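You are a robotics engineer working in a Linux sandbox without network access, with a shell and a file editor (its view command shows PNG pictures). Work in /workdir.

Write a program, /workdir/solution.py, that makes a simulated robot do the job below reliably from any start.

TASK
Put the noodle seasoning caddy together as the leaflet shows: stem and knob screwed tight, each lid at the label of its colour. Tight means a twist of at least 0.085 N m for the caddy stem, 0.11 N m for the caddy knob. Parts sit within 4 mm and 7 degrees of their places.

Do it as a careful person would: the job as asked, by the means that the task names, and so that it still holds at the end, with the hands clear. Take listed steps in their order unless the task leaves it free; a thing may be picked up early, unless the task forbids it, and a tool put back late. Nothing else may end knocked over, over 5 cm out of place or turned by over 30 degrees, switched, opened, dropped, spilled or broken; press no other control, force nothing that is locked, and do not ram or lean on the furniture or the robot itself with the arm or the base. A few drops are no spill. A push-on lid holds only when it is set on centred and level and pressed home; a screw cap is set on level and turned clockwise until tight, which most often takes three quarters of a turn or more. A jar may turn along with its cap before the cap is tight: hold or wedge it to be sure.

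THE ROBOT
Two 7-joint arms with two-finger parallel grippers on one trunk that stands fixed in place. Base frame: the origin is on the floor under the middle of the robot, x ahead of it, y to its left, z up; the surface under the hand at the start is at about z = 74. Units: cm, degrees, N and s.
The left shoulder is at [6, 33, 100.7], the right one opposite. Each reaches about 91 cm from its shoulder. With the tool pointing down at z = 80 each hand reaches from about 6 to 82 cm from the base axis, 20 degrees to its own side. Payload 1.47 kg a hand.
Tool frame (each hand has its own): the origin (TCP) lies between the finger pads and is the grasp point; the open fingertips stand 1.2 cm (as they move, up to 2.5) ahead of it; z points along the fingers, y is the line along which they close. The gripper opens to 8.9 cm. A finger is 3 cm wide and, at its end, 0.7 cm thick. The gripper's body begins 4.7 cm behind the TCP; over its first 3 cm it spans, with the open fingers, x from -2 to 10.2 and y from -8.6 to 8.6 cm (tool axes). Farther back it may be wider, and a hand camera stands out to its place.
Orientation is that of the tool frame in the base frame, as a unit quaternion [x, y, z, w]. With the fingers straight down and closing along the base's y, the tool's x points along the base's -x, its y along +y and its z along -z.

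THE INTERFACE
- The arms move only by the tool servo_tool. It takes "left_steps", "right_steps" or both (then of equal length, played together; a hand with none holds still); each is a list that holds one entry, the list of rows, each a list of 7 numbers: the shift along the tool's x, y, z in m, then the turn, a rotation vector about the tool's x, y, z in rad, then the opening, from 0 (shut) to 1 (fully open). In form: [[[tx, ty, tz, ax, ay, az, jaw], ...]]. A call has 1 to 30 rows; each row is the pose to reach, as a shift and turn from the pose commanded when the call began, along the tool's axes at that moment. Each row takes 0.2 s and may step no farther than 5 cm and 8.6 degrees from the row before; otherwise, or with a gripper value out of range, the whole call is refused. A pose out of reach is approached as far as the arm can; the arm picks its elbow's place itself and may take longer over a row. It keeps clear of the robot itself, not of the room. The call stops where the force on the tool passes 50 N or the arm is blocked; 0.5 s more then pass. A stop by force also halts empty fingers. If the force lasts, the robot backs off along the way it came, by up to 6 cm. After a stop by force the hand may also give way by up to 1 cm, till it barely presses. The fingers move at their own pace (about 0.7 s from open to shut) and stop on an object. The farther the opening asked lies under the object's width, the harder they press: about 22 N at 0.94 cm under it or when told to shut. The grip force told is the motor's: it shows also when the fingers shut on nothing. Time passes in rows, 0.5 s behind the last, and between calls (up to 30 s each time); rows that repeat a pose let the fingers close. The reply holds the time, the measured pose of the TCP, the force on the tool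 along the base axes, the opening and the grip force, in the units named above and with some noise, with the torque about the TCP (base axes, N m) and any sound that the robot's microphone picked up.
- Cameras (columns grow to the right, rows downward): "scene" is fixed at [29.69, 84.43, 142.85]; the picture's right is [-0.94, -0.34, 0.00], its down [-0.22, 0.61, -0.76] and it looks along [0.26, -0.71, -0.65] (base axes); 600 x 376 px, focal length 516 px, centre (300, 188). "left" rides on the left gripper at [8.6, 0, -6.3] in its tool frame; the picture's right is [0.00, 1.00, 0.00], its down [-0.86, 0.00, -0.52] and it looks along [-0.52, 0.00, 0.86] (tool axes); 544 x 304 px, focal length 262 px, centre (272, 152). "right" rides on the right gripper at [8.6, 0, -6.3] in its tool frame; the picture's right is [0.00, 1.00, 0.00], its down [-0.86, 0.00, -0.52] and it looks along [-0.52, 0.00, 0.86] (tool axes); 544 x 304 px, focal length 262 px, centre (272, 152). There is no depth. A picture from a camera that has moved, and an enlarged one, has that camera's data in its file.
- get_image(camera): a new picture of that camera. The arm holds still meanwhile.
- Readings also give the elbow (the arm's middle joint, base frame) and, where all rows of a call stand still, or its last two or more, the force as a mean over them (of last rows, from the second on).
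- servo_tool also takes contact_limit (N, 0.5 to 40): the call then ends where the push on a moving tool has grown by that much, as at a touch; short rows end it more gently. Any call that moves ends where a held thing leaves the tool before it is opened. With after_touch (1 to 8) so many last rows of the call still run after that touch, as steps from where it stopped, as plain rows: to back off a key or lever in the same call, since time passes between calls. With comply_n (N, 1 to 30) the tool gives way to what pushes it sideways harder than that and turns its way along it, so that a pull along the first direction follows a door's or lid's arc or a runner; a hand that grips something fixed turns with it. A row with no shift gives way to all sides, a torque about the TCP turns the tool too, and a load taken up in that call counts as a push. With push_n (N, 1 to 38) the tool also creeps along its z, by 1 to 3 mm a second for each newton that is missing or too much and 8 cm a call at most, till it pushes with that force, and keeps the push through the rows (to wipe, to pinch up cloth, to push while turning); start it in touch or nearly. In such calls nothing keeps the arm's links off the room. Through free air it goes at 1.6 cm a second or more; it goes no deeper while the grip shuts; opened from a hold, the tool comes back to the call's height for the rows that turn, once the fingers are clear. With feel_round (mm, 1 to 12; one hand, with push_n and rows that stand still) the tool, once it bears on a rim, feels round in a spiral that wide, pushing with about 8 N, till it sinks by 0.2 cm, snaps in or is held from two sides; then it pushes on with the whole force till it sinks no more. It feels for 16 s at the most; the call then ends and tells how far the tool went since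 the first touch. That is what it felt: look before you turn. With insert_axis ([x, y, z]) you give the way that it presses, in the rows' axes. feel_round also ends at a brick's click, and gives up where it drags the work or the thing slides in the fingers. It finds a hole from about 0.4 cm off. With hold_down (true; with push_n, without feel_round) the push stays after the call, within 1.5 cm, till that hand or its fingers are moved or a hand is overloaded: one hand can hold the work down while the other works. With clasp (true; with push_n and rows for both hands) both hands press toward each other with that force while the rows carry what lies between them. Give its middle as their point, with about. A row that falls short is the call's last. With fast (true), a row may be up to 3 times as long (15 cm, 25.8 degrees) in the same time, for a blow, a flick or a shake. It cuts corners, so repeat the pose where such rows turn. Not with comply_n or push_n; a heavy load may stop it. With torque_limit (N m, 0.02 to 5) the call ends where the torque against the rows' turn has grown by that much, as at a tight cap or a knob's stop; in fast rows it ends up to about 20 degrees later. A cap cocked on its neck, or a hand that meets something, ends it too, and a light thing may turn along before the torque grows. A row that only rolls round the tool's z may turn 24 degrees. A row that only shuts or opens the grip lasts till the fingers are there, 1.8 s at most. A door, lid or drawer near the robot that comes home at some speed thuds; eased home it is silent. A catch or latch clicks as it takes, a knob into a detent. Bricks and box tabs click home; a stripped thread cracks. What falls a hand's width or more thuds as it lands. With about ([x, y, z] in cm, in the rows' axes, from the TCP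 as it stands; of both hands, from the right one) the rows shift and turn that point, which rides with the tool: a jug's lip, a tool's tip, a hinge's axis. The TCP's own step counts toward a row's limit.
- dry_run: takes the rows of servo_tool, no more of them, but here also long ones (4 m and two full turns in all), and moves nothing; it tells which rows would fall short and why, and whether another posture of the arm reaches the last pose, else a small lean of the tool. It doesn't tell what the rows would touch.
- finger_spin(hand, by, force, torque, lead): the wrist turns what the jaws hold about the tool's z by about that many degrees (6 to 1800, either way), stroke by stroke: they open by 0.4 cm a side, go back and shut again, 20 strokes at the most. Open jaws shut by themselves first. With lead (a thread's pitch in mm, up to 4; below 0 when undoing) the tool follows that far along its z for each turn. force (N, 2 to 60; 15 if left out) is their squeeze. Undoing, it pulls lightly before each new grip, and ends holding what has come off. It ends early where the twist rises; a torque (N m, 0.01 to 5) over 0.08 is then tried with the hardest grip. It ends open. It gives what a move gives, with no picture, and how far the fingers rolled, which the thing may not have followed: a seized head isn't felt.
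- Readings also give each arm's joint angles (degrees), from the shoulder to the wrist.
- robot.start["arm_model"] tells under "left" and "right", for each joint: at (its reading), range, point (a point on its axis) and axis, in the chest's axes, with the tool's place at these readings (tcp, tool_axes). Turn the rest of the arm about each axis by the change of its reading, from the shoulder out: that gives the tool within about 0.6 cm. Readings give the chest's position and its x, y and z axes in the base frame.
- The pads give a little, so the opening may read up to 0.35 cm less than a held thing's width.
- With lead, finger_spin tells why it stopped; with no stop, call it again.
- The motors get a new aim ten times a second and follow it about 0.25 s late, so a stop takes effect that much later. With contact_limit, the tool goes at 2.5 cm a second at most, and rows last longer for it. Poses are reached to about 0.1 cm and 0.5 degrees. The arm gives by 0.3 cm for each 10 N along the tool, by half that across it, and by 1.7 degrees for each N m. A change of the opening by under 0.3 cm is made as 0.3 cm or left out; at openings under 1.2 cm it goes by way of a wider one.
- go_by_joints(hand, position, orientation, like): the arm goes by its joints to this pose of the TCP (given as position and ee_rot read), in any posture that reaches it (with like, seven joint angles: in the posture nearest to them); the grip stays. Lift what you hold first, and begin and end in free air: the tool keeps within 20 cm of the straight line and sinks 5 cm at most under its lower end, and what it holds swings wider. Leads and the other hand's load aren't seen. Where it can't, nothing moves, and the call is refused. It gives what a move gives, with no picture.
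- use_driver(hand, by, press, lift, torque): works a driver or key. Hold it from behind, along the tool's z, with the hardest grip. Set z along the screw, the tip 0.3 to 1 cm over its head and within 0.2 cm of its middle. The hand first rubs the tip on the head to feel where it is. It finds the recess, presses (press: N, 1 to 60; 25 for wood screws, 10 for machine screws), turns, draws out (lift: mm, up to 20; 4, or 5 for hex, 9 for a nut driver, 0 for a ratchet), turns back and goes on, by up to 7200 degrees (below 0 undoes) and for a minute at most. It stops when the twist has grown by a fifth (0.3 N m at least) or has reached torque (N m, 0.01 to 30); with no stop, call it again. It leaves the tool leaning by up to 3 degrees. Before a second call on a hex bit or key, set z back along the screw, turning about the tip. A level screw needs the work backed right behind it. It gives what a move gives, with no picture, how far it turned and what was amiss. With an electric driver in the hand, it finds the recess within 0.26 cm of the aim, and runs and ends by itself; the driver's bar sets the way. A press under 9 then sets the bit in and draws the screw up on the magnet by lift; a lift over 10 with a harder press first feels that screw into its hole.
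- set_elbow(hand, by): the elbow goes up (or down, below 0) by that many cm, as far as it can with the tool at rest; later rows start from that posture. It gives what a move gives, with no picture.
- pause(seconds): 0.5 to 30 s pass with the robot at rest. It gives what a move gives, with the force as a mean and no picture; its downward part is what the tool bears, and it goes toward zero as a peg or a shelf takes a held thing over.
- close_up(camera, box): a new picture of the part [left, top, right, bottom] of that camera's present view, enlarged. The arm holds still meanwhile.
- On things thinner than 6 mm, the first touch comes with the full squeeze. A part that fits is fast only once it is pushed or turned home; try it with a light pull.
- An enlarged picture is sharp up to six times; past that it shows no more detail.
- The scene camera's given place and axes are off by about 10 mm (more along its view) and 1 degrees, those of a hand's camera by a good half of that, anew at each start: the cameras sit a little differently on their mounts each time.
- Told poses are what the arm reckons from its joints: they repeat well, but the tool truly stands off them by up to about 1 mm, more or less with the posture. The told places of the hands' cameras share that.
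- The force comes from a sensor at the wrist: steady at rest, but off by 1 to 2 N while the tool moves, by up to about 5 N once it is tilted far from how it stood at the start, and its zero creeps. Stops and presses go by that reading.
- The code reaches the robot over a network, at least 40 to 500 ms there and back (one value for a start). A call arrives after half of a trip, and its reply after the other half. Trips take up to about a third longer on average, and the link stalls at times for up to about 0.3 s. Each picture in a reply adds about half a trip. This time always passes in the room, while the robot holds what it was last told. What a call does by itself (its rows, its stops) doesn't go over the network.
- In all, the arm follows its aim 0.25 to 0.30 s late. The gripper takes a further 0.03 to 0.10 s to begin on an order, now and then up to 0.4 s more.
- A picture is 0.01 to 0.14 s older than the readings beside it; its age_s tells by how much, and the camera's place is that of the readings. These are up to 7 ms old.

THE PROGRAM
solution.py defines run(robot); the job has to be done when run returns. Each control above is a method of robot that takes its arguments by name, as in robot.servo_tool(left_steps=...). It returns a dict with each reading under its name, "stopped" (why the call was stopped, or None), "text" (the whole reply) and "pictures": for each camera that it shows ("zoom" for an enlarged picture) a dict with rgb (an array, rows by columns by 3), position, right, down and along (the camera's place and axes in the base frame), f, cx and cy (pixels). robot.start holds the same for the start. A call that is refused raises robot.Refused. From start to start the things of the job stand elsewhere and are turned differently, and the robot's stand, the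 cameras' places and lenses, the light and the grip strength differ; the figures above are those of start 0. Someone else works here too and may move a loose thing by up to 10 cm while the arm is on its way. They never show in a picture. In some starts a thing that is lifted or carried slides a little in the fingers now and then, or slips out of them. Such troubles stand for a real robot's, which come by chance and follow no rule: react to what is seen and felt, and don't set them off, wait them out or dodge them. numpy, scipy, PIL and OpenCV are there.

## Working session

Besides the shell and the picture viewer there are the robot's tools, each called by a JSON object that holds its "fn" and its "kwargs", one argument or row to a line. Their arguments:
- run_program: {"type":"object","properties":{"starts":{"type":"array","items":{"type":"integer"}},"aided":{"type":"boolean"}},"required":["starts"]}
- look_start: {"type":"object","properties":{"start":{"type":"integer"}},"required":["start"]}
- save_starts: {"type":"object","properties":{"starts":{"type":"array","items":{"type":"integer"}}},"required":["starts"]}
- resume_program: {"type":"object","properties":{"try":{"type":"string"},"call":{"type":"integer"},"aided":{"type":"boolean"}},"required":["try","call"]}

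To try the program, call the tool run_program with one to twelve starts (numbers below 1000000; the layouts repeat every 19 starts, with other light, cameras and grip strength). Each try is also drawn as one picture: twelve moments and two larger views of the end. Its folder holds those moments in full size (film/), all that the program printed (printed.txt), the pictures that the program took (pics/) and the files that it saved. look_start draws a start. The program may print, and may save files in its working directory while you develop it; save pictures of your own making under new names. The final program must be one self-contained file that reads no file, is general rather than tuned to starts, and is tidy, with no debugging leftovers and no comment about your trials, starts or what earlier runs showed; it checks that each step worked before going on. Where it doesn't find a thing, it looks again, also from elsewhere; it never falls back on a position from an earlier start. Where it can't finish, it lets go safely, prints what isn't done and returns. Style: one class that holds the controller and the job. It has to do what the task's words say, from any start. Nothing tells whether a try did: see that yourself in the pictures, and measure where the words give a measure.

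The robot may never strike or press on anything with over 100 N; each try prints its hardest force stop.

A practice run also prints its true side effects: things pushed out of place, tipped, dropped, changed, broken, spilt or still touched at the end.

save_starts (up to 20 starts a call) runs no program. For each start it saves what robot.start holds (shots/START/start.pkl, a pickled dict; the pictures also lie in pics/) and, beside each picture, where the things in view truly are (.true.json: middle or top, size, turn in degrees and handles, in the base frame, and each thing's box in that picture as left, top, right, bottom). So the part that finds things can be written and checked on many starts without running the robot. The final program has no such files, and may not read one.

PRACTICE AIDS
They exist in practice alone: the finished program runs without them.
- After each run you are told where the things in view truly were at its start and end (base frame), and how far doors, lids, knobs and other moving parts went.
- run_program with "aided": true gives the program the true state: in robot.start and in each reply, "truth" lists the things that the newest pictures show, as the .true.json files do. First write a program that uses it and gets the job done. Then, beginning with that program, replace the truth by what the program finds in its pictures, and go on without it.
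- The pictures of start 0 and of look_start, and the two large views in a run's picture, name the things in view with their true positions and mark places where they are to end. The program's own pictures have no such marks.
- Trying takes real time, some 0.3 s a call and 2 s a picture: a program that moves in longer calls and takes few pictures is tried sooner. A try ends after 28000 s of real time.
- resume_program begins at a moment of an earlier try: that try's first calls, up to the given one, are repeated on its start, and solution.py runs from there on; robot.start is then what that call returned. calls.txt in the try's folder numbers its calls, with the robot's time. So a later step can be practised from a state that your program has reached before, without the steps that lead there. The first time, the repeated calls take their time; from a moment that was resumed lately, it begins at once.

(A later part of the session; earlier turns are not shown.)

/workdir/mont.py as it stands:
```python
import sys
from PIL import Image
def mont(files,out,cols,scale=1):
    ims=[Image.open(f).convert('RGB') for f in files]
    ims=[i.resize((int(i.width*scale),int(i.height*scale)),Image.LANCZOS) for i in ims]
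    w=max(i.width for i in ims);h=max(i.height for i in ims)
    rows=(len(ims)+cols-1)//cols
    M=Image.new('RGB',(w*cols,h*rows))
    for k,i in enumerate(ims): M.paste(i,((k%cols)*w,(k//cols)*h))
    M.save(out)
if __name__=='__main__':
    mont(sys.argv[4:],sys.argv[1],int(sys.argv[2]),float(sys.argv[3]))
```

View /workdir/v/lay.png

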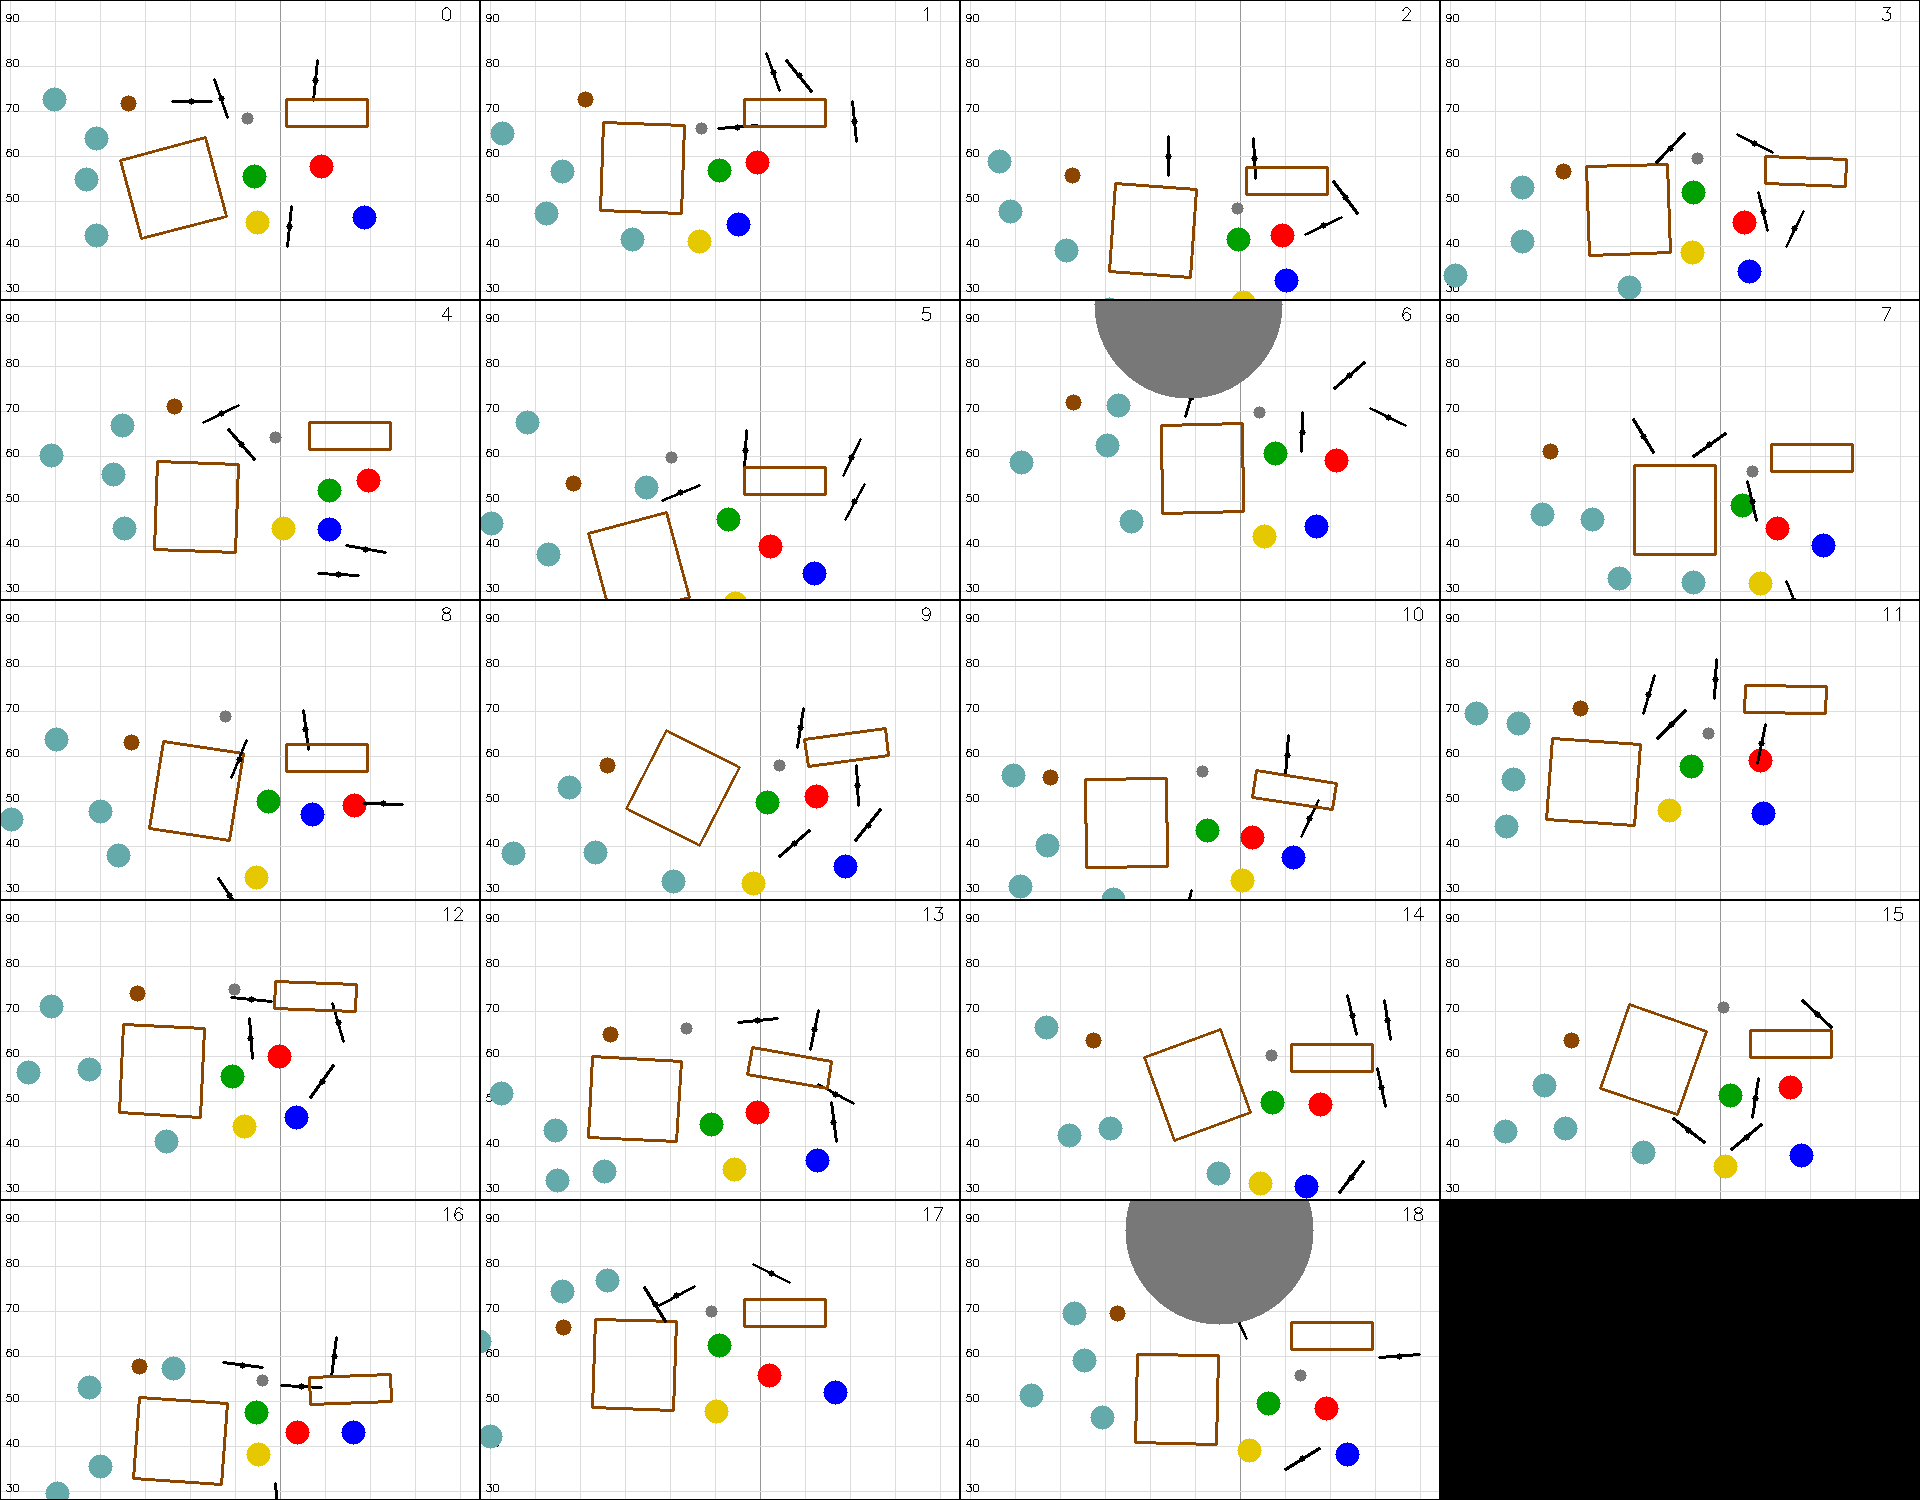

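View /workdir/v/b.png

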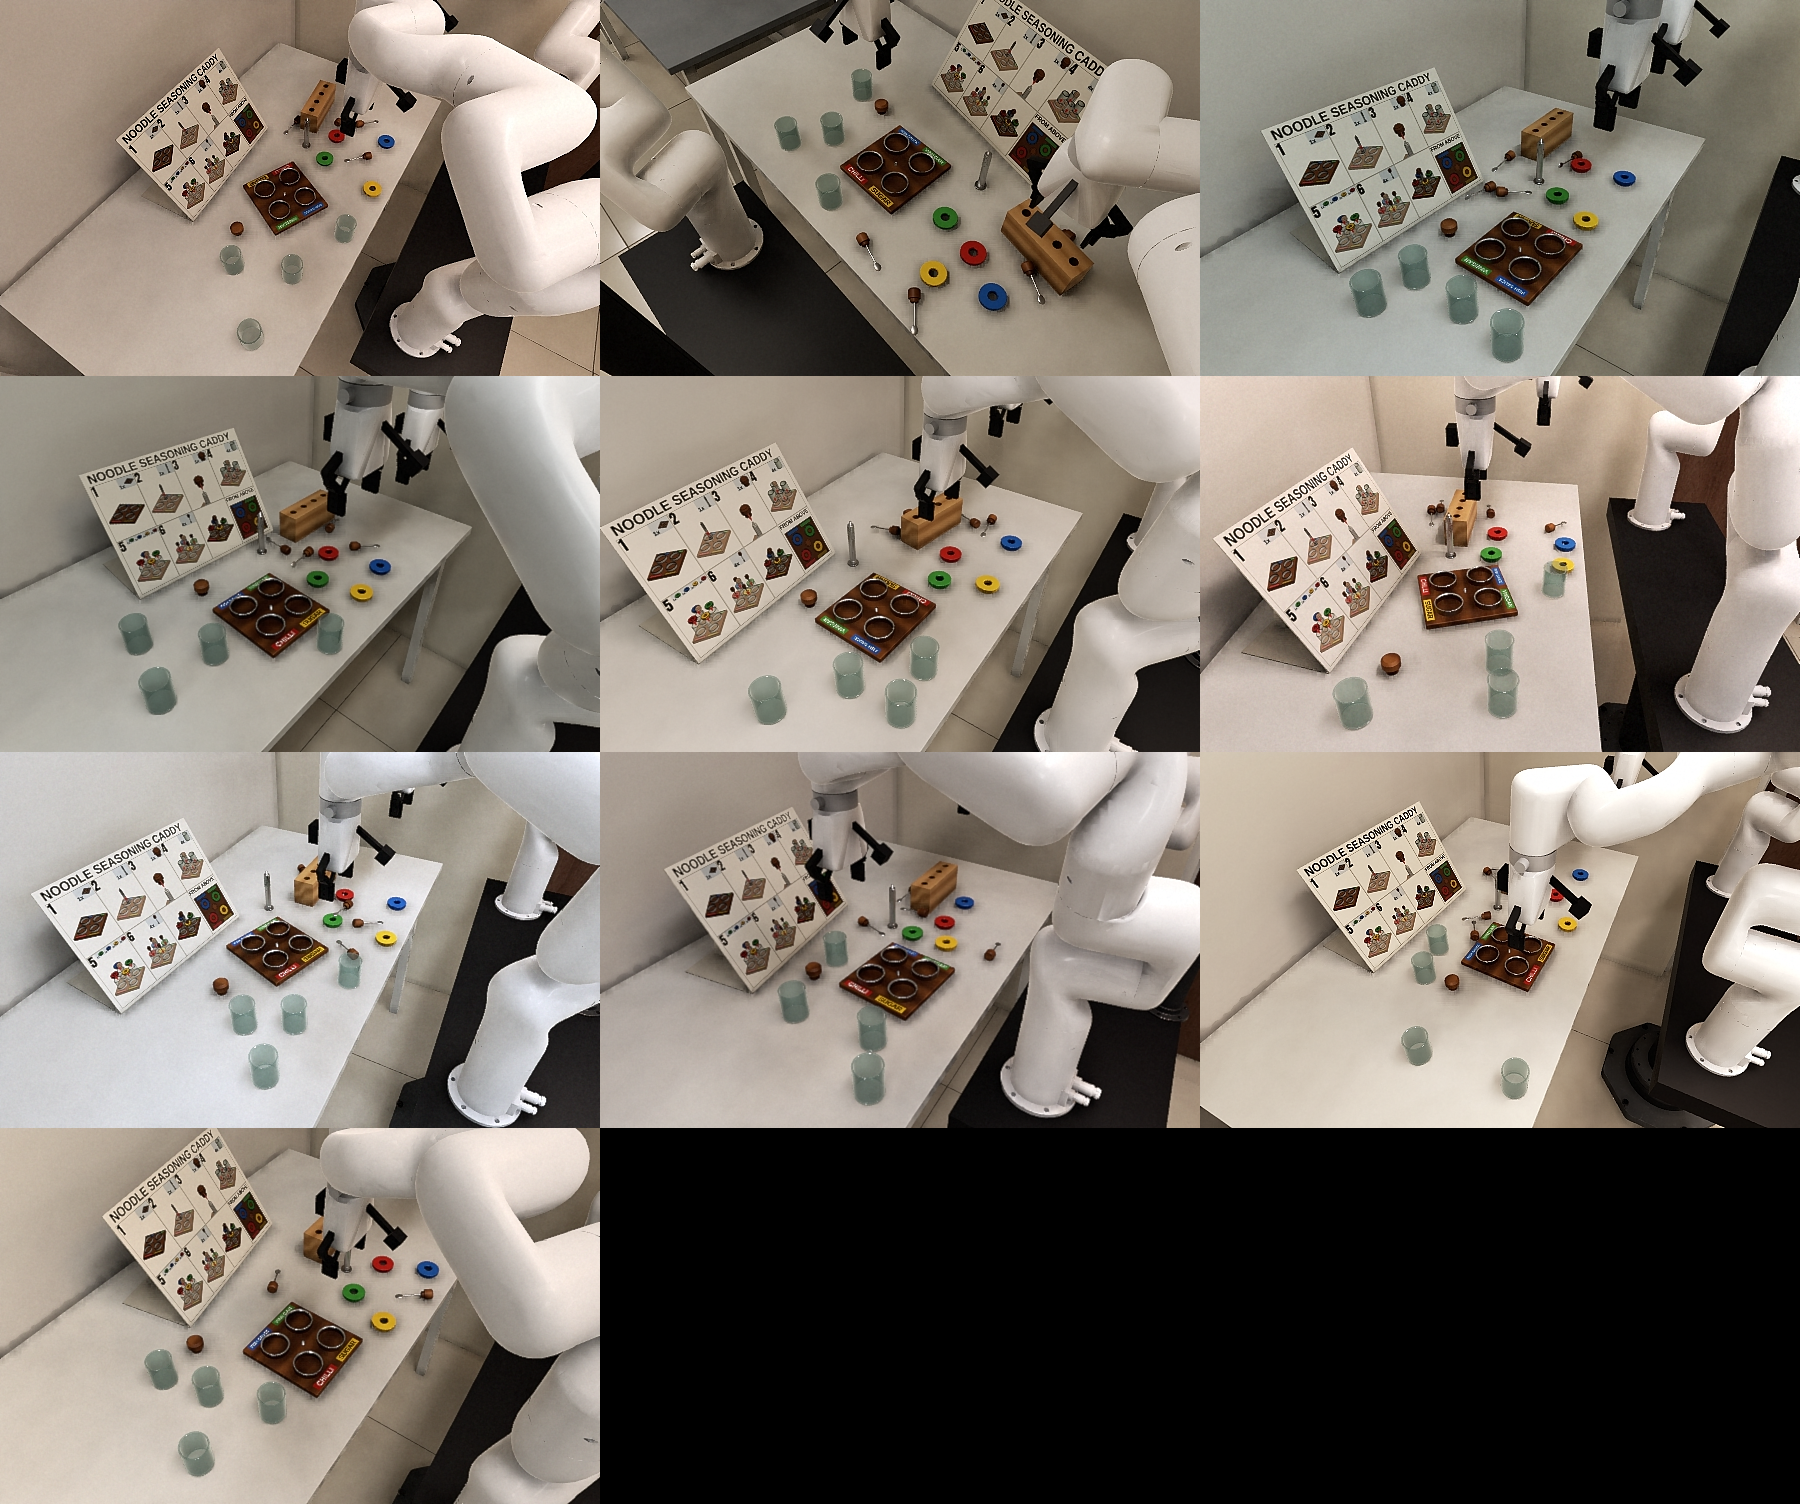

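```bash
cd /workdir; cat > solution.py <<'E'
import numpy as np, os, sys
def run(robot):
    print(os.getcwd(), os.listdir('.'), [a for a in dir(robot) if not a.startswith('_')])
    print(robot.start.get('truth'))
    for box in ([0,30,210,162],[0,150,210,282],[90,90,210,165],[220,190,360,290],[210,110,310,185],[150,160,250,265],[290,140,400,210],[200,275,350,365]):
        r=robot.close_up(camera='scene',box=box)
        p=r['pictures']['zoom']; print({k:(v if k!='rgb' else v.shape) for k,v in p.items()})
    print(r['text'])
    for box in ([140,70,240,130],[80,0,290,180]):
        r=robot.close_up(camera='left',box=box)
        p=r['pictures']['zoom']; print({k:(v if k!='rgb' else v.shape) for k,v in p.items()})
    for box in ([290,85,400,140],[210,200,340,280]):
        r=robot.close_up(camera='right',box=box)
        p=r['pictures']['zoom']; print({k:(v if k!='rgb' else v.shape) for k,v in p.items()})
    r=robot.servo_tool(left_steps=[[[0,0,-0.01,0,0,0,0.0]]*5])
    print(r['text'],r.keys(),r['pictures'].keys())
    r=robot.dry_run(left_steps=[[[0,0,-0.01,0,0,0,0.0],[-.5,0,-0.01,0,0,0,0.0]]])
    print(r['text'],r.keys())
    r=robot.get_image(camera='left')
    print(r['text'],r.keys())
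E
```

```text
(no output)
```

{"fn": "run_program", "kwargs": {
  "starts": [0],
  "aided": true
}}

```text
start 0: the program ran to its end; ended at 9 s after 15 calls; force stops 0; side effects: none; picture: runs/002_start0/film.png
truly, at the start (base frame, cm): caddy tray middle [52.8, 23.7, 75.5], turned -165.0 degrees; seasoning pot middle [63.8, 40.7, 77.4], turned -61.0 degrees; red pot lid middle [57.6, -9.2, 74.8], turned 119.0 degrees; stopper spoon middle [72.8, 13.1, 74.9], turned 19.0 degrees; seasoning pot middle [72.6, 50.1, 77.4], turned -77.0 degrees; yellow pot lid middle [45.2, 4.9, 74.8], turned 140.0 degrees; stopper spoon middle [44.3, -2.2, 74.9], turned -6.0 degrees; seasoning pot middle [42.4, 40.8, 77.4], turned 139.0 degrees; blue pot lid middle [46.4, -18.7, 74.8], turned 74.0 degrees; stopper spoon middle [72.2, 19.6, 74.9], turned -90.0 degrees; seasoning pot middle [54.7, 43.1, 77.4], turned 101.0 degrees; green pot lid middle [55.5, 5.7, 74.8], turned 82.0 degrees; stopper spoon middle [76.8, -7.9, 74.9], turned -6.0 degrees; caddy stem middle [68.3, 7.3, 80.3], turned -99.0 degrees; caddy knob middle [71.6, 33.6, 75.7], turned -127.0 degrees; spoon block middle [69.5, -10.5, 77.9], turned -90.0 degrees
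truly, at the end (base frame, cm): caddy tray middle [52.8, 23.7, 75.5], turned -165.0 degrees; seasoning pot middle [63.8, 40.7, 77.4], turned -61.0 degrees; red pot lid middle [57.6, -9.2, 74.8], turned 119.0 degrees; stopper spoon middle [72.8, 13.1, 74.9], turned 19.0 degrees; seasoning pot middle [72.6, 50.1, 77.4], turned -77.0 degrees; yellow pot lid middle [45.2, 4.9, 74.8], turned 140.0 degrees; stopper spoon middle [44.3, -2.2, 74.9], turned -6.0 degrees; seasoning pot middle [42.4, 40.8, 77.4], turned 139.0 degrees; blue pot lid middle [46.4, -18.7, 74.8], turned 74.0 degrees; stopper spoon middle [72.2, 19.6, 74.9], turned -90.0 degrees; seasoning pot middle [54.7, 43.1, 77.4], turned 101.0 degrees; green pot lid middle [55.5, 5.7, 74.8], turned 82.0 degrees; stopper spoon middle [76.8, -7.9, 74.9], turned -6.0 degrees; caddy stem middle [68.3, 7.3, 80.3], turned -99.0 degrees; caddy knob middle [71.6, 33.6, 75.7], turned -127.0 degrees; spoon block middle [69.5, -10.5, 77.9], turned -90.0 degrees
y([ 0.5178,  0.0039, -0.8555]), 'f': 1330.1, 'cx': 687.5, 'cy': 415.5, 'age_s': 0.024, 'rgb': (304, 544, 3)}
{'position': array([ 39.42,  33.85, 109.04]), 'right': array([-0.0021,  1.    ,  0.0034]), 'down': array([8.555e-01, 1.000e-04, 5.178e-01]), 'along': array([ 0.5178,  0.0039, -0.8555]), 'f': 443.4, 'cx': 418.9, 'cy': 256.7, 'age_s': 0.036, 'rgb': (304, 544, 3)}
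{'position': array([ 29.21,  -9.84, 112.53]), 'right': array([-0.0057,  1.    , -0.    ]), 'down': array([0.8552, 0.0048, 0.5183]), 'along': array([ 0.5183,  0.0029, -0.8552]), 'f': 1298.3, 'cx': -89.0, 'cy': 347.3, 'age_s': 0.02, 'rgb': (304, 544, 3)}
{'position': array([ 29.21,  -9.84, 112.53]), 'right': array([-0.0056,  1.    , -0.    ]), 'down': array([0.8552, 0.0048, 0.5183]), 'along': array([ 0.5183,  0.0029, -0.8552]), 'f': 997.6, 'cx': 260.6, 'cy': -182.4, 'age_s': 0.022, 'rgb': (304, 544, 3)}
clock: 7.8
left_position: [48.05, 33.86, 103.89]
left_ee_rot: [-0.001, 1.0, 0.001, 0.001]
left_ft_force: [0.4, 0.0, -0.2]
left_mean force: [0.42, 0.02, -0.18]
left_moment: [-0.01, 0.06, 0.0]
left_opening: 0.0
left_grasp_force: 12.7
left_joint angles: [72.5, -27.9, -60.4, 116.0, -24.6, 79.6, -160.0]
left_elbow: [6.91, 45.29, 127.82]
right_position: [37.93, -9.74, 106.22]
right_ee_rot: [-0.003, 1.0, -0.001, 0.001]
right_ft_force: [0.2, 0.0, 0.1]
right_mean force: [0.08, -0.08, -0.07]
right_moment: [0.0, 0.03, 0.0]
right_opening: 8.89
right_grasp_force: 0.1
right_joint angles: [50.1, -16.8, -11.9, 118.1, -3.6, 78.3, -140.9]
right_elbow: [4.59, -36.41, 130.21]
left joints allow a turn about the tool's z of: [50.0, -350.0]
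chest position: [-0.01, 0.01, 100.69]
chest axes: [[1.0, 0.0, 0.0], [0.0, 1.0, 0.0], [0.0, 0.0, 1.0]] dict_keys(['stopped', 'text', 'clock', 'left_position', 'left_ee_rot', 'left_ft_force', 'left_mean force', 'left_moment', 'left_opening', 'left_grasp_force', 'left_joint angles', 'left_elbow', 'right_position', 'right_ee_rot', 'right_ft_force', 'right_mean force', 'right_moment', 'right_opening', 'right_grasp_force', 'right_joint angles', 'right_elbow', "left joints allow a turn about the tool's z of", 'chest position', 'chest axes', 'truth', 'pictures']) dict_keys([])
left hand would fall short: row 2 (row 2: joint 7 at its end (1 is at the shoulder); short by 26.4 cm and 0.0 degrees; no clear posture reaches the last pose from here) dict_keys(['stopped', 'text', 'left hand would fall short', 'truth', 'pictures'])
taken dict_keys(['stopped', 'text', 'taken', 'truth', 'pictures'])
```

```bash
cd /workdir; ls runs/002_start0 runs/002_start0/pics; head -c 900 runs/002_start0/printed.txt; cat runs/002_start0/calls.txt | head; python3 mont.py v/a.png 3 1 $(ls runs/002_start0/pics/*zoom*.png)
```

```text
runs/002_start0:
calls.txt
film
film.png
pics
printed.txt
solution.py

runs/002_start0/pics:
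000_left.json
000_left.png
000_right.json
000_right.png
000_scene.json
000_scene.png
001_zoom.json
001_zoom.png
002_zoom.json
002_zoom.png
003_zoom.json
003_zoom.png
004_zoom.json
004_zoom.png
005_zoom.json
005_zoom.png
006_zoom.json
006_zoom.png
007_zoom.json
007_zoom.png
008_zoom.json
008_zoom.png
009_zoom.json
009_zoom.png
010_zoom.json
010_zoom.png
011_zoom.json
011_zoom.png
013_zoom.json
013_zoom.png
016_left.json
016_left.png
/workdir/runs/002_start0 ['.link', 'solution.py', 'printed.txt', 'pics'] ['Refused', 'start']
[{'name': 'caddy tray', 'centre': [52.8, 23.7, 75.5], 'size': [18.0, 19.6, 3.0], 'yaw': -165.0, 'tilt': 0, 'foot_top_z': [74.0, 77.0]}, {'name': 'seasoning pot', 'centre': [63.8, 40.7, 77.4], 'size': [5.4, 5.4, 6.8], 'yaw': -61.0, 'tilt': 0, 'foot_top_z': [74.0, 80.8]}, {'name': 'red pot lid', 'centre': [57.6, -9.2, 74.8], 'size': [5.5, 5.5, 1.6], 'yaw': 119.0, 'tilt': 0, 'foot_top_z': [74.0, 75.6]}, {'name': 'stopper spoon', 'centre': [72.8, 13.1, 74.9], 'size': [2.5, 2.5, 8.9], 'yaw': 19.0, 'tilt': 81, 'foot_top_z': [73.0, 76.8]}, {'name': 'seasoning pot', 'centre': [72.6, 50.1, 77.4], 'size': [5.4, 5.4, 6.8], 'yaw': -77.0, 'tilt': 0, 'foot_top_z': [74.0, 80.8]}, {'name': 'yellow pot lid', 'centre': [45.2, 4.9, 74.8], 'size': [5.5, 5.5, 1.6], 'yaw': 140.0, 'tilt': 0, 'foot_top_z': [74.0, 75.6]1 0.2 s close_up
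2 0.7 s close_up
3 1.2 s close_up
4 1.7 s close_up
5 2.2 s close_up
6 2.7 s close_up
7 3.2 s close_up
8 3.7 s close_up
9 4.2 s close_up
10 4.7 s close_up
```

View /workdir/v/a.png

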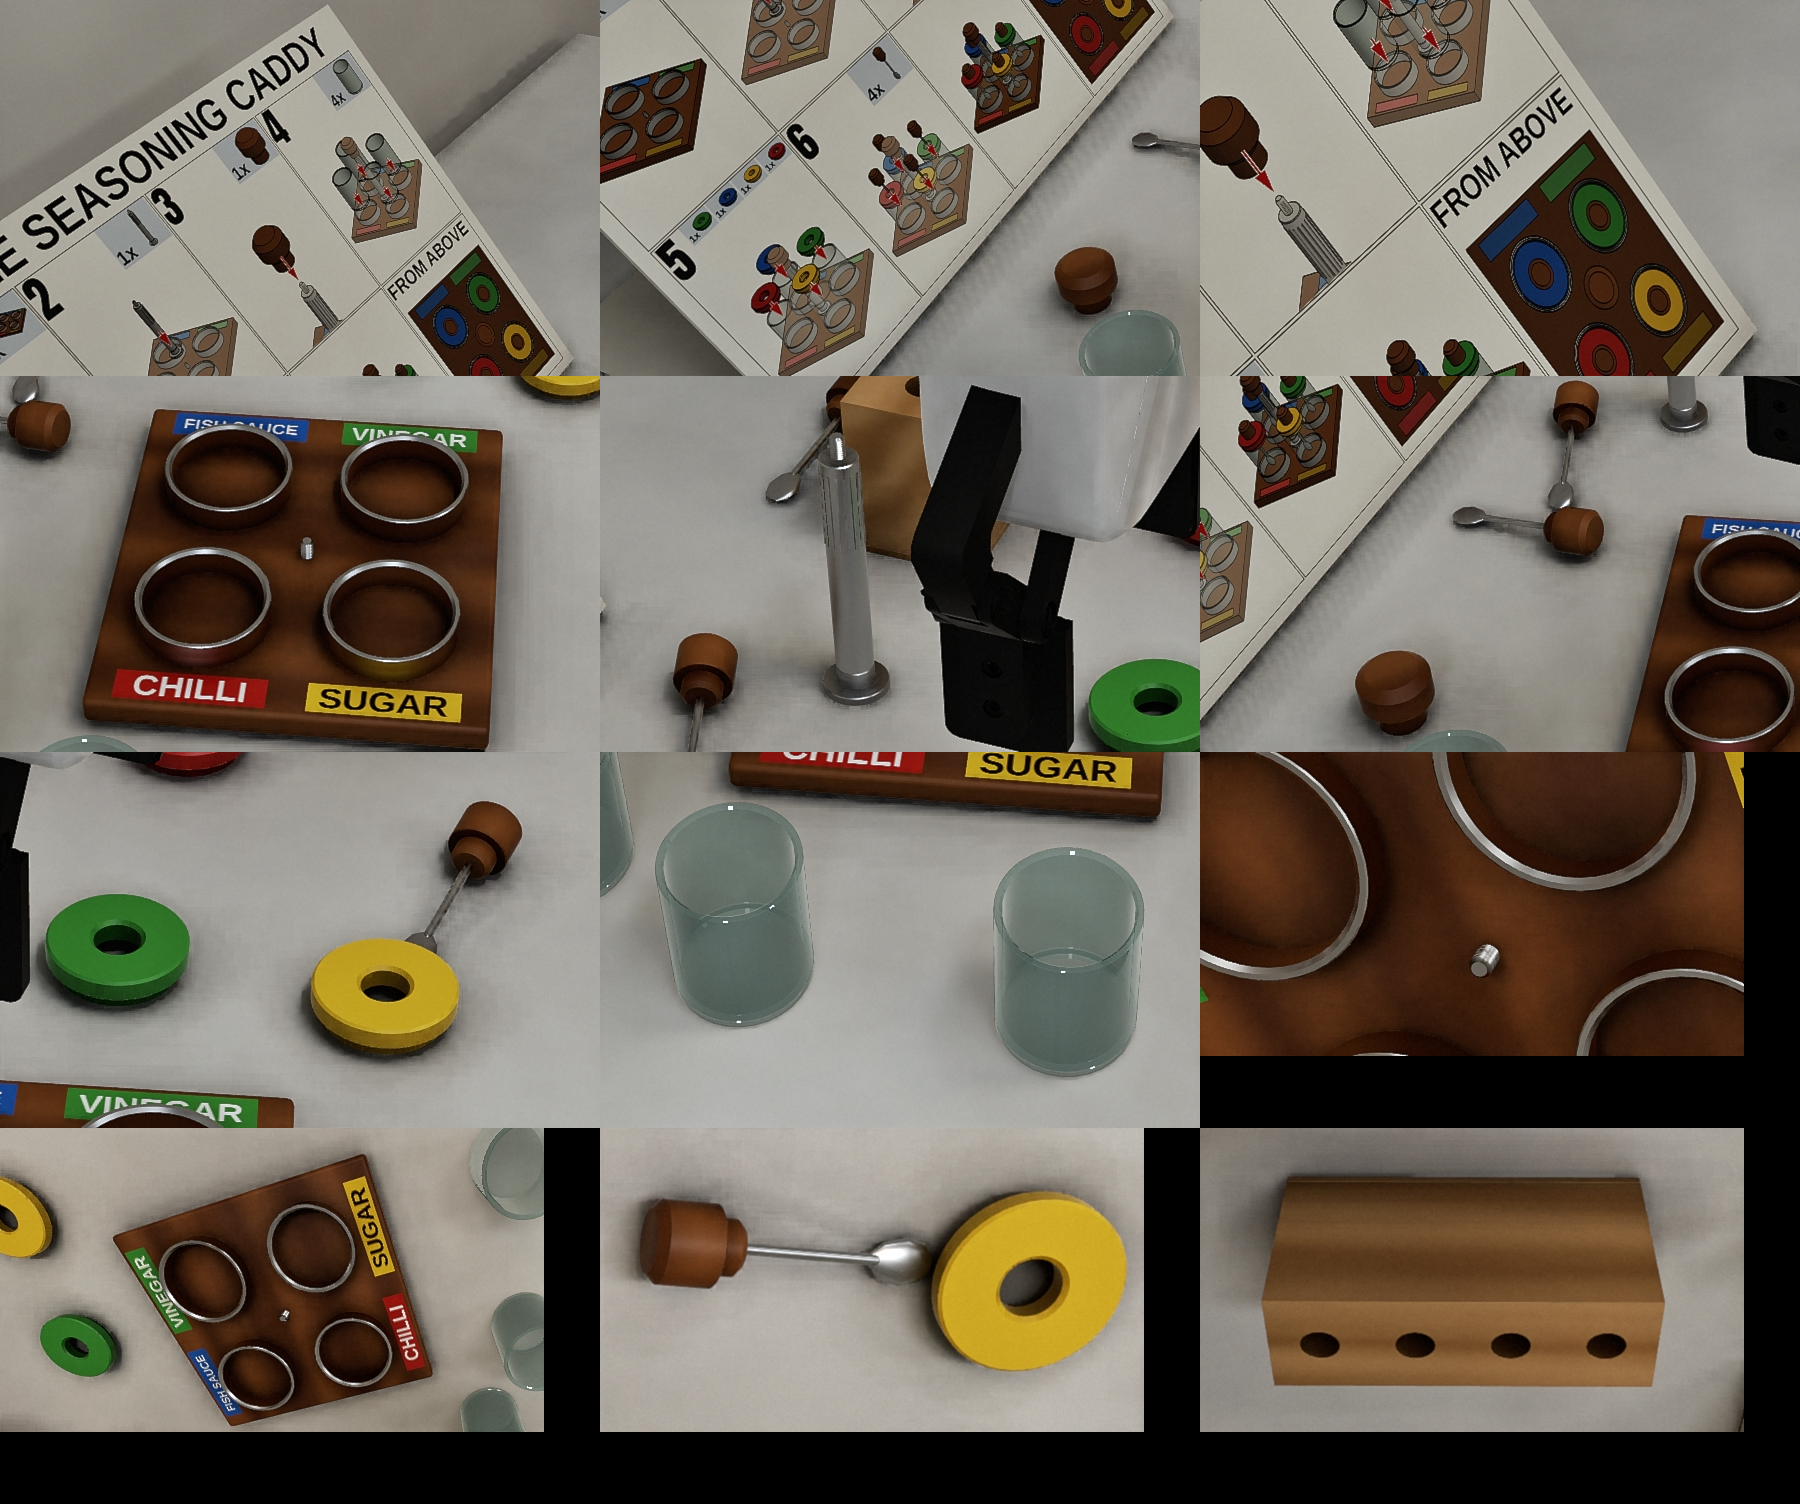

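```bash
cd /workdir; mkdir -p dev; cat > dev/base.py <<'E'
import numpy as np, cv2, pickle
from scipy.spatial.transform import Rotation as Rot
np.set_printoptions(precision=2,suppress=True,linewidth=150)
SH={'left':np.array([6,33,100.7]),'right':np.array([6,-33,100.7])}
def orient(yaw,tilt=(0,0)):
    c,s=np.cos(np.radians(yaw)),np.sin(np.radians(yaw))
    R=np.array([[c,s,0],[s,-c,0],[0,0,-1.]])
    return Rot.from_rotvec(np.radians([tilt[1],-tilt[0],0])).as_matrix()@R
def unorient(R):
    z=R[:,2];h=np.hypot(z[0],z[1]);a=np.degrees(np.arctan2(h,-z[2]))
    t=z[:2]/max(h,1e-9)*a
    x=Rot.from_rotvec(np.radians([-t[1],t[0],0])).as_matrix()@R[:,0]
    return np.degrees(np.arctan2(x[1],x[0])),t
def tip(w): return np.sqrt(5.5**2-(w/2-.9)**2)-3.0
class B:
    def __init__(s,robot):
        s.r=robot;s.st=dict(robot.start);s.w={'left':8.9,'right':8.9};s.yaw={'left':-180,'right':180};s.n=0
    def call(s,name,**k):
        r=getattr(s.r,name)(**k);s.st.update(r);s.last=r
        if r.get('stopped'):print('STOP',name,r['stopped'])
        return r
    def pose(s,h): return np.array(s.st[h+'_position']),Rot.from_quat(s.st[h+'_ee_rot']).as_matrix()
    def show(s,h,tag=''):
        t=s.last['text'].split('\n')
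        print(tag,'|'.join(l.replace(h+'_','') for l in t if not l.startswith(('right' if h=='left' else 'left','chest')) and 'elbow' not in l and 'allow' not in l))
    def row(s,h,p,R,w):
        p0,R0=s.pose(h)
        return [*map(float,R0.T@(p-p0)/100),*map(float,Rot.from_matrix(R0.T@R).as_rotvec()),float(np.clip(w/8.9,0,1))]
    def go(s,h,p,yaw=None,tilt=(0,0),w=None,step=4.,**k):
        p=np.array(p,float);p0,R0=s.pose(h);y0,t0=unorient(R0);y0+=360*round((s.yaw[h]-y0)/360)
        if yaw is None:yaw=s.yaw[h]
        if w is not None:s.w[h]=w
        tilt=np.array(tilt,float)
        n=int(max(np.linalg.norm(p-p0)/step,(abs(yaw-y0)+np.linalg.norm(tilt-t0))/7.5))+1
        P=[(p0+(p-p0)*u,orient(y0+(yaw-y0)*u,t0+(tilt-t0)*u)) for u in np.arange(1,n+1)/n]
        for i in range(0,n,20):
            r=s.call('servo_tool',**{h+'_steps':[[s.row(h,a,b,s.w[h]) for a,b in P[i:i+20]]]},**k)
            if r['stopped']:break
        s.yaw[h]=yaw
        return r
    def rel(s,h,d,**k):
        p,R=s.pose(h);y,t=unorient(R);y+=360*round((s.yaw[h]-y)/360)
        return s.go(h,p+d,y,t,**k)
    def jaw(s,h,w):
        s.w[h]=w
        return s.call('servo_tool',**{h+'_steps':[[[0,0,0,0,0,0,w/8.9]]*2]})
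    def pic(s,c,tag=None):
        p=s.call('get_image',camera=c)['pictures'][c];s.keep(p,tag);s.cam=p;return p
    def keep(s,p,tag):
        if tag:
            q=dict(p);q['state']={k:v for k,v in s.st.items() if k not in('pictures','text')}
            pickle.dump(q,open(tag+'.pkl','wb'))
    def zoom(s,c,X,r,tag=None,cam=None):
        cam=cam or s.cam
        u,v=proj(cam,X);d=(np.array(X)-cam['position'])@cam['along'];k=r*cam['f']/d
        H,W=cam['rgb'].shape[:2]
        p=s.call('close_up',camera=c,box=[int(max(0,u-k*W/H)),int(max(0,v-k)),int(min(W,u+k*W/H)),int(min(H,v+k))])['pictures']['zoom'];s.keep(p,tag);return p
    def true(s,name): return [t for t in s.st['truth'] if name in t['name']]
def proj(c,X):
    d=np.asarray(X,float)-c['position'];z=d@c['along']
    return np.stack([c['cx']+c['f']*(d@c['right'])/z,c['cy']+c['f']*(d@c['down'])/z],-1)
E
cat > dev/e1.py <<'E'
def run(robot):
    b=B(robot);sc=robot.start['pictures']['scene']
    b.go('right',[35,-40,106],120)
    # gripper seen square-on from the scene camera
    P=np.array([45,38,100.]);v=P+[0,0,6]-sc['position'];v/=np.linalg.norm(v)
    az=np.degrees(np.arctan2(v[1],v[0]));el=np.degrees(np.arcsin(-v[2]));print(az,el)
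    d=-np.array([np.cos(np.radians(az)),np.sin(np.radians(az))])*el
    for nm,yaw,ws in(('f',az,(8.9,6.2,3.3,0)),('s',az+90,(8.9,2.5))):
        b.go('left',P,yaw,d)
        for w in ws:
            b.jaw('left',w);b.show('left')
            p,R=b.pose('left')
            b.zoom('scene',p-R[:,2]*7,12,f'g{nm}{w}',sc)
    # fingertip reach at several openings, by touching the table
    b.go('left',[45,56,100],-90)
    for w in(8.9,7,5.4,3.3,1.6,0):
        b.go('left',[45,56,78],-90,w=w);b.jaw('left',w)
        b.go('left',[45,56,74.5],-90,step=.2,contact_limit=3);b.show('left',w)
    b.go('left',[45,56,95],-90,w=8.9)
E
cat dev/base.py dev/e1.py > solution.py
```

```text
(no output)
```

{"fn": "run_program", "kwargs": {
  "starts": [0]
}}

```text
start 0: the program ran to its end; ended at 68 s after 35 calls; force stops 0; side effects: none; picture: runs/003_start0/film.png
truly, at the start (base frame, cm): caddy tray middle [52.8, 23.7, 75.5], turned -165.0 degrees; seasoning pot middle [63.8, 40.7, 77.4], turned -61.0 degrees; red pot lid middle [57.6, -9.2, 74.8], turned 119.0 degrees; stopper spoon middle [72.8, 13.1, 74.9], turned 19.0 degrees; seasoning pot middle [72.6, 50.1, 77.4], turned -77.0 degrees; yellow pot lid middle [45.2, 4.9, 74.8], turned 140.0 degrees; stopper spoon middle [44.3, -2.2, 74.9], turned -6.0 degrees; seasoning pot middle [42.4, 40.8, 77.4], turned 139.0 degrees; blue pot lid middle [46.4, -18.7, 74.8], turned 74.0 degrees; stopper spoon middle [72.2, 19.6, 74.9], turned -90.0 degrees; seasoning pot middle [54.7, 43.1, 77.4], turned 101.0 degrees; green pot lid middle [55.5, 5.7, 74.8], turned 82.0 degrees; stopper spoon middle [76.8, -7.9, 74.9], turned -6.0 degrees; caddy stem middle [68.3, 7.3, 80.3], turned -99.0 degrees;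 caddy knob middle [71.6, 33.6, 75.7], turned -127.0 degrees; spoon block middle [69.5, -10.5, 77.9], turned -90.0 degrees
truly, at the end (base frame, cm): caddy tray middle [52.8, 23.7, 75.5], turned -165.0 degrees; seasoning pot middle [63.8, 40.7, 77.4], turned -61.0 degrees; red pot lid middle [57.6, -9.2, 74.8], turned 119.0 degrees; stopper spoon middle [72.8, 13.1, 74.9], turned 19.0 degrees; seasoning pot middle [72.6, 50.1, 77.4], turned -77.0 degrees; yellow pot lid middle [45.2, 4.9, 74.8], turned 140.0 degrees; stopper spoon middle [44.3, -2.2, 74.9], turned -6.0 degrees; seasoning pot middle [42.4, 40.8, 77.4], turned 139.0 degrees; blue pot lid middle [46.4, -18.7, 74.8], turned 74.0 degrees; stopper spoon middle [72.2, 19.6, 74.9], turned -90.0 degrees; seasoning pot middle [54.7, 43.1, 77.4], turned 101.0 degrees; green pot lid middle [55.5, 5.7, 74.8], turned 82.0 degrees; stopper spoon middle [76.8, -7.9, 74.9], turned -6.0 degrees; caddy stem middle [68.3, 7.3, 80.3], turned -99.0 degrees; caddy knob middle [71.6, 33.6, 75.7], turned -127.0 degrees
t angles: [82.0, -47.9, -111.2, 127.3, -61.8, 51.7, -78.8]|stopped in row 13 (left hand): the force on the tool changed by as much as was asked; the commanded pose now lies on the row's line, as far along as the tool got
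STOP servo_tool stopped in row 11 (left hand): the force on the tool changed by as much as was asked; the commanded pose now lies on the row's line, as far along as the tool got
5.4 clock: 48.7|position: [45.02, 55.99, 76.25]|ee_rot: [0.708, -0.706, 0.0, 0.0]|ft_force: [0.5, 0.3, 0.5]|moment: [0.0, 0.06, -0.01]|opening: 5.42|grasp_force: 0.1|joint angles: [81.6, -47.7, -110.5, 127.4, -61.4, 52.1, -78.9]|stopped in row 11 (left hand): the force on the tool changed by as much as was asked; the commanded pose now lies on the row's line, as far along as the tool got
STOP servo_tool stopped in row 10 (left hand): the force on the tool changed by as much as was asked; the commanded pose now lies on the row's line, as far along as the tool got
3.3 clock: 54.5|position: [45.01, 55.99, 76.5]|ee_rot: [-0.706, 0.708, 0.0, -0.001]|ft_force: [0.4, 0.1, 0.3]|moment: [-0.04, 0.05, 0.0]|opening: 3.33|grasp_force: 0.0|joint angles: [81.3, -47.6, -110.0, 127.4, -61.0, 52.5, -79.4]|stopped in row 10 (left hand): the force on the tool changed by as much as was asked; the commanded pose now lies on the row's line, as far along as the tool got
STOP servo_tool stopped in row 9 (left hand): the force on the tool changed by as much as was asked; the commanded pose now lies on the row's line, as far along as the tool got
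1.6 clock: 60.1|position: [45.05, 55.97, 76.55]|ee_rot: [-0.706, 0.708, 0.0, -0.001]|ft_force: [0.1, 0.0, 0.0]|moment: [0.01, 0.01, 0.0]|opening: 1.61|grasp_force: 0.2|joint angles: [81.3, -47.7, -109.9, 127.4, -61.0, 52.6, -79.3]|stopped in row 9 (left hand): the force on the tool changed by as much as was asked; the commanded pose now lies on the row's line, as far along as the tool got
STOP servo_tool stopped in row 10 (left hand): the force on the tool changed by as much as was asked; the commanded pose now lies on the row's line, as far along as the tool got
0 clock: 65.5|position: [45.01, 55.99, 76.46]|ee_rot: [-0.707, 0.707, 0.0, 0.001]|ft_force: [0.3, 0.2, -0.2]|moment: [-0.03, 0.04, 0.0]|opening: 0.0|grasp_force: 16.5|joint angles: [81.1, -47.6, -110.0, 127.6, -61.4, 52.2, -78.9]|stopped in row 10 (left hand): the force on the tool changed by as much as was asked; the commanded pose now lies on the row's line, as far along as the tool got
```

```bash
cd /workdir; grep -v STOP runs/003_start0/printed.txt | cut -c1-260; cat > dev/gv.py <<'E'
import sys;sys.path.insert(0,'dev')
from base import *
ims=[]
for t in('gf8.9','gf6.2','gf3.3','gf0','gs8.9','gs2.5'):
    c=pickle.load(open(f'runs/003_start0/{t}.pkl','rb'));st=c['state']
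    p=np.array(st['left_position']);R=Rot.from_quat(st['left_ee_rot']).as_matrix()
    a=R[:,1] if t[1]=='f' else R[:,0]
    S=22
    u,v=np.meshgrid(np.arange(-13*S,13*S)/S,np.arange(-20*S,5*S)/S)
    uv=proj(c,p+u[...,None]*a+v[...,None]*R[:,2]).astype(np.float32)
    im=cv2.remap(c['rgb'][...,::-1],uv[...,0],uv[...,1],cv2.INTER_CUBIC)
    im=(255*(im/255.)**.6).astype(np.uint8)
    for k in range(-12,13,2):
        cv2.line(im,((k+13)*S,0),((k+13)*S,999),(0,0,255) if k==0 else (255,150,0),1);cv2.putText(im,str(k),((k+13)*S,12),0,.4,(0,0,255))
    for k in range(-20,5,2):
        cv2.line(im,(0,(k+20)*S),(999,(k+20)*S),(0,0,255) if k==0 else (255,150,0),1);cv2.putText(im,str(k),(0,(k+20)*S),0,.4,(0,0,255))
    ims.append(im)
cv2.imwrite('v/a.png',np.vstack([np.hstack(ims[:3]),np.hstack(ims[3:])]))
E
python3 dev/gv.py
```

```text
-71.75035382826802 37.00705911103387
 clock: 8.7|position: [44.97, 38.05, 99.98]|ee_rot: [0.768, -0.557, -0.256, -0.188]|ft_force: [-0.2, 0.0, 0.6]|mean force: [-0.14, 0.11, 0.59]|moment: [-0.06, -0.05, -0.01]|opening: 8.89|grasp_force: 0.0|joint angles: [54.5, -5.4, -41.6, 119.3, -34.5, 87.3, -4
 clock: 10.9|position: [44.97, 38.05, 99.97]|ee_rot: [0.768, -0.557, -0.256, -0.188]|ft_force: [0.0, 0.1, 0.6]|mean force: [-0.12, 0.11, 0.55]|moment: [-0.06, -0.02, 0.01]|opening: 6.19|grasp_force: 0.1|joint angles: [54.5, -5.4, -41.6, 119.3, -34.5, 87.3, -49
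 clock: 13.1|position: [44.97, 38.05, 99.97]|ee_rot: [0.768, -0.557, -0.256, -0.188]|ft_force: [-0.1, 0.1, 0.4]|mean force: [-0.12, 0.13, 0.59]|moment: [-0.05, -0.03, -0.01]|opening: 3.29|grasp_force: 0.0|joint angles: [54.5, -5.4, -41.6, 119.3, -34.5, 87.3, -
 clock: 15.3|position: [44.97, 38.05, 99.97]|ee_rot: [0.768, -0.557, -0.256, -0.188]|ft_force: [-0.1, 0.1, 0.5]|mean force: [-0.13, 0.12, 0.6]|moment: [-0.05, -0.04, -0.01]|opening: 0.0|grasp_force: 18.1|joint angles: [54.5, -5.4, -41.6, 119.3, -34.5, 87.3, -4
 clock: 21.1|position: [45.02, 37.95, 100.02]|ee_rot: [0.936, 0.15, -0.052, -0.314]|ft_force: [0.1, 0.3, 0.6]|mean force: [0.15, 0.18, 0.65]|moment: [-0.08, -0.01, 0.02]|opening: 8.89|grasp_force: 0.0|joint angles: [48.6, -4.4, -36.0, 118.7, -33.5, 87.4, 39.8]
 clock: 23.5|position: [45.02, 37.94, 100.02]|ee_rot: [0.936, 0.15, -0.052, -0.314]|ft_force: [0.1, 0.2, 0.7]|mean force: [0.14, 0.18, 0.64]|moment: [-0.08, -0.01, 0.02]|opening: 2.48|grasp_force: 0.0|joint angles: [48.6, -4.4, -36.0, 118.7, -33.5, 87.4, 39.8]
8.9 clock: 36.4|position: [45.06, 56.1, 75.27]|ee_rot: [0.708, -0.706, 0.0, -0.001]|ft_force: [0.1, 0.0, 0.6]|moment: [0.04, 0.07, 0.0]|opening: 8.89|grasp_force: 0.9|joint angles: [82.8, -48.3, -112.4, 127.2, -62.7, 51.0, -78.2]|stopped in row 16 (left hand):
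7 clock: 42.7|position: [45.02, 56.07, 75.92]|ee_rot: [0.708, -0.706, 0.0, 0.0]|ft_force: [0.5, 0.0, 0.3]|moment: [0.02, 0.05, 0.0]|opening: 6.96|grasp_force: 0.1|joint angles: [82.0, -47.9, -111.2, 127.3, -61.8, 51.7, -78.8]|stopped in row 13 (left hand): the
5.4 clock: 48.7|position: [45.02, 55.99, 76.25]|ee_rot: [0.708, -0.706, 0.0, 0.0]|ft_force: [0.5, 0.3, 0.5]|moment: [0.0, 0.06, -0.01]|opening: 5.42|grasp_force: 0.1|joint angles: [81.6, -47.7, -110.5, 127.4, -61.4, 52.1, -78.9]|stopped in row 11 (left hand): 
3.3 clock: 54.5|position: [45.01, 55.99, 76.5]|ee_rot: [-0.706, 0.708, 0.0, -0.001]|ft_force: [0.4, 0.1, 0.3]|moment: [-0.04, 0.05, 0.0]|opening: 3.33|grasp_force: 0.0|joint angles: [81.3, -47.6, -110.0, 127.4, -61.0, 52.5, -79.4]|stopped in row 10 (left hand)
1.6 clock: 60.1|position: [45.05, 55.97, 76.55]|ee_rot: [-0.706, 0.708, 0.0, -0.001]|ft_force: [0.1, 0.0, 0.0]|moment: [0.01, 0.01, 0.0]|opening: 1.61|grasp_force: 0.2|joint angles: [81.3, -47.7, -109.9, 127.4, -61.0, 52.6, -79.3]|stopped in row 9 (left hand):
0 clock: 65.5|position: [45.01, 55.99, 76.46]|ee_rot: [-0.707, 0.707, 0.0, 0.001]|ft_force: [0.3, 0.2, -0.2]|moment: [-0.03, 0.04, 0.0]|opening: 0.0|grasp_force: 16.5|joint angles: [81.1, -47.6, -110.0, 127.6, -61.4, 52.2, -78.9]|stopped in row 10 (left hand):
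```

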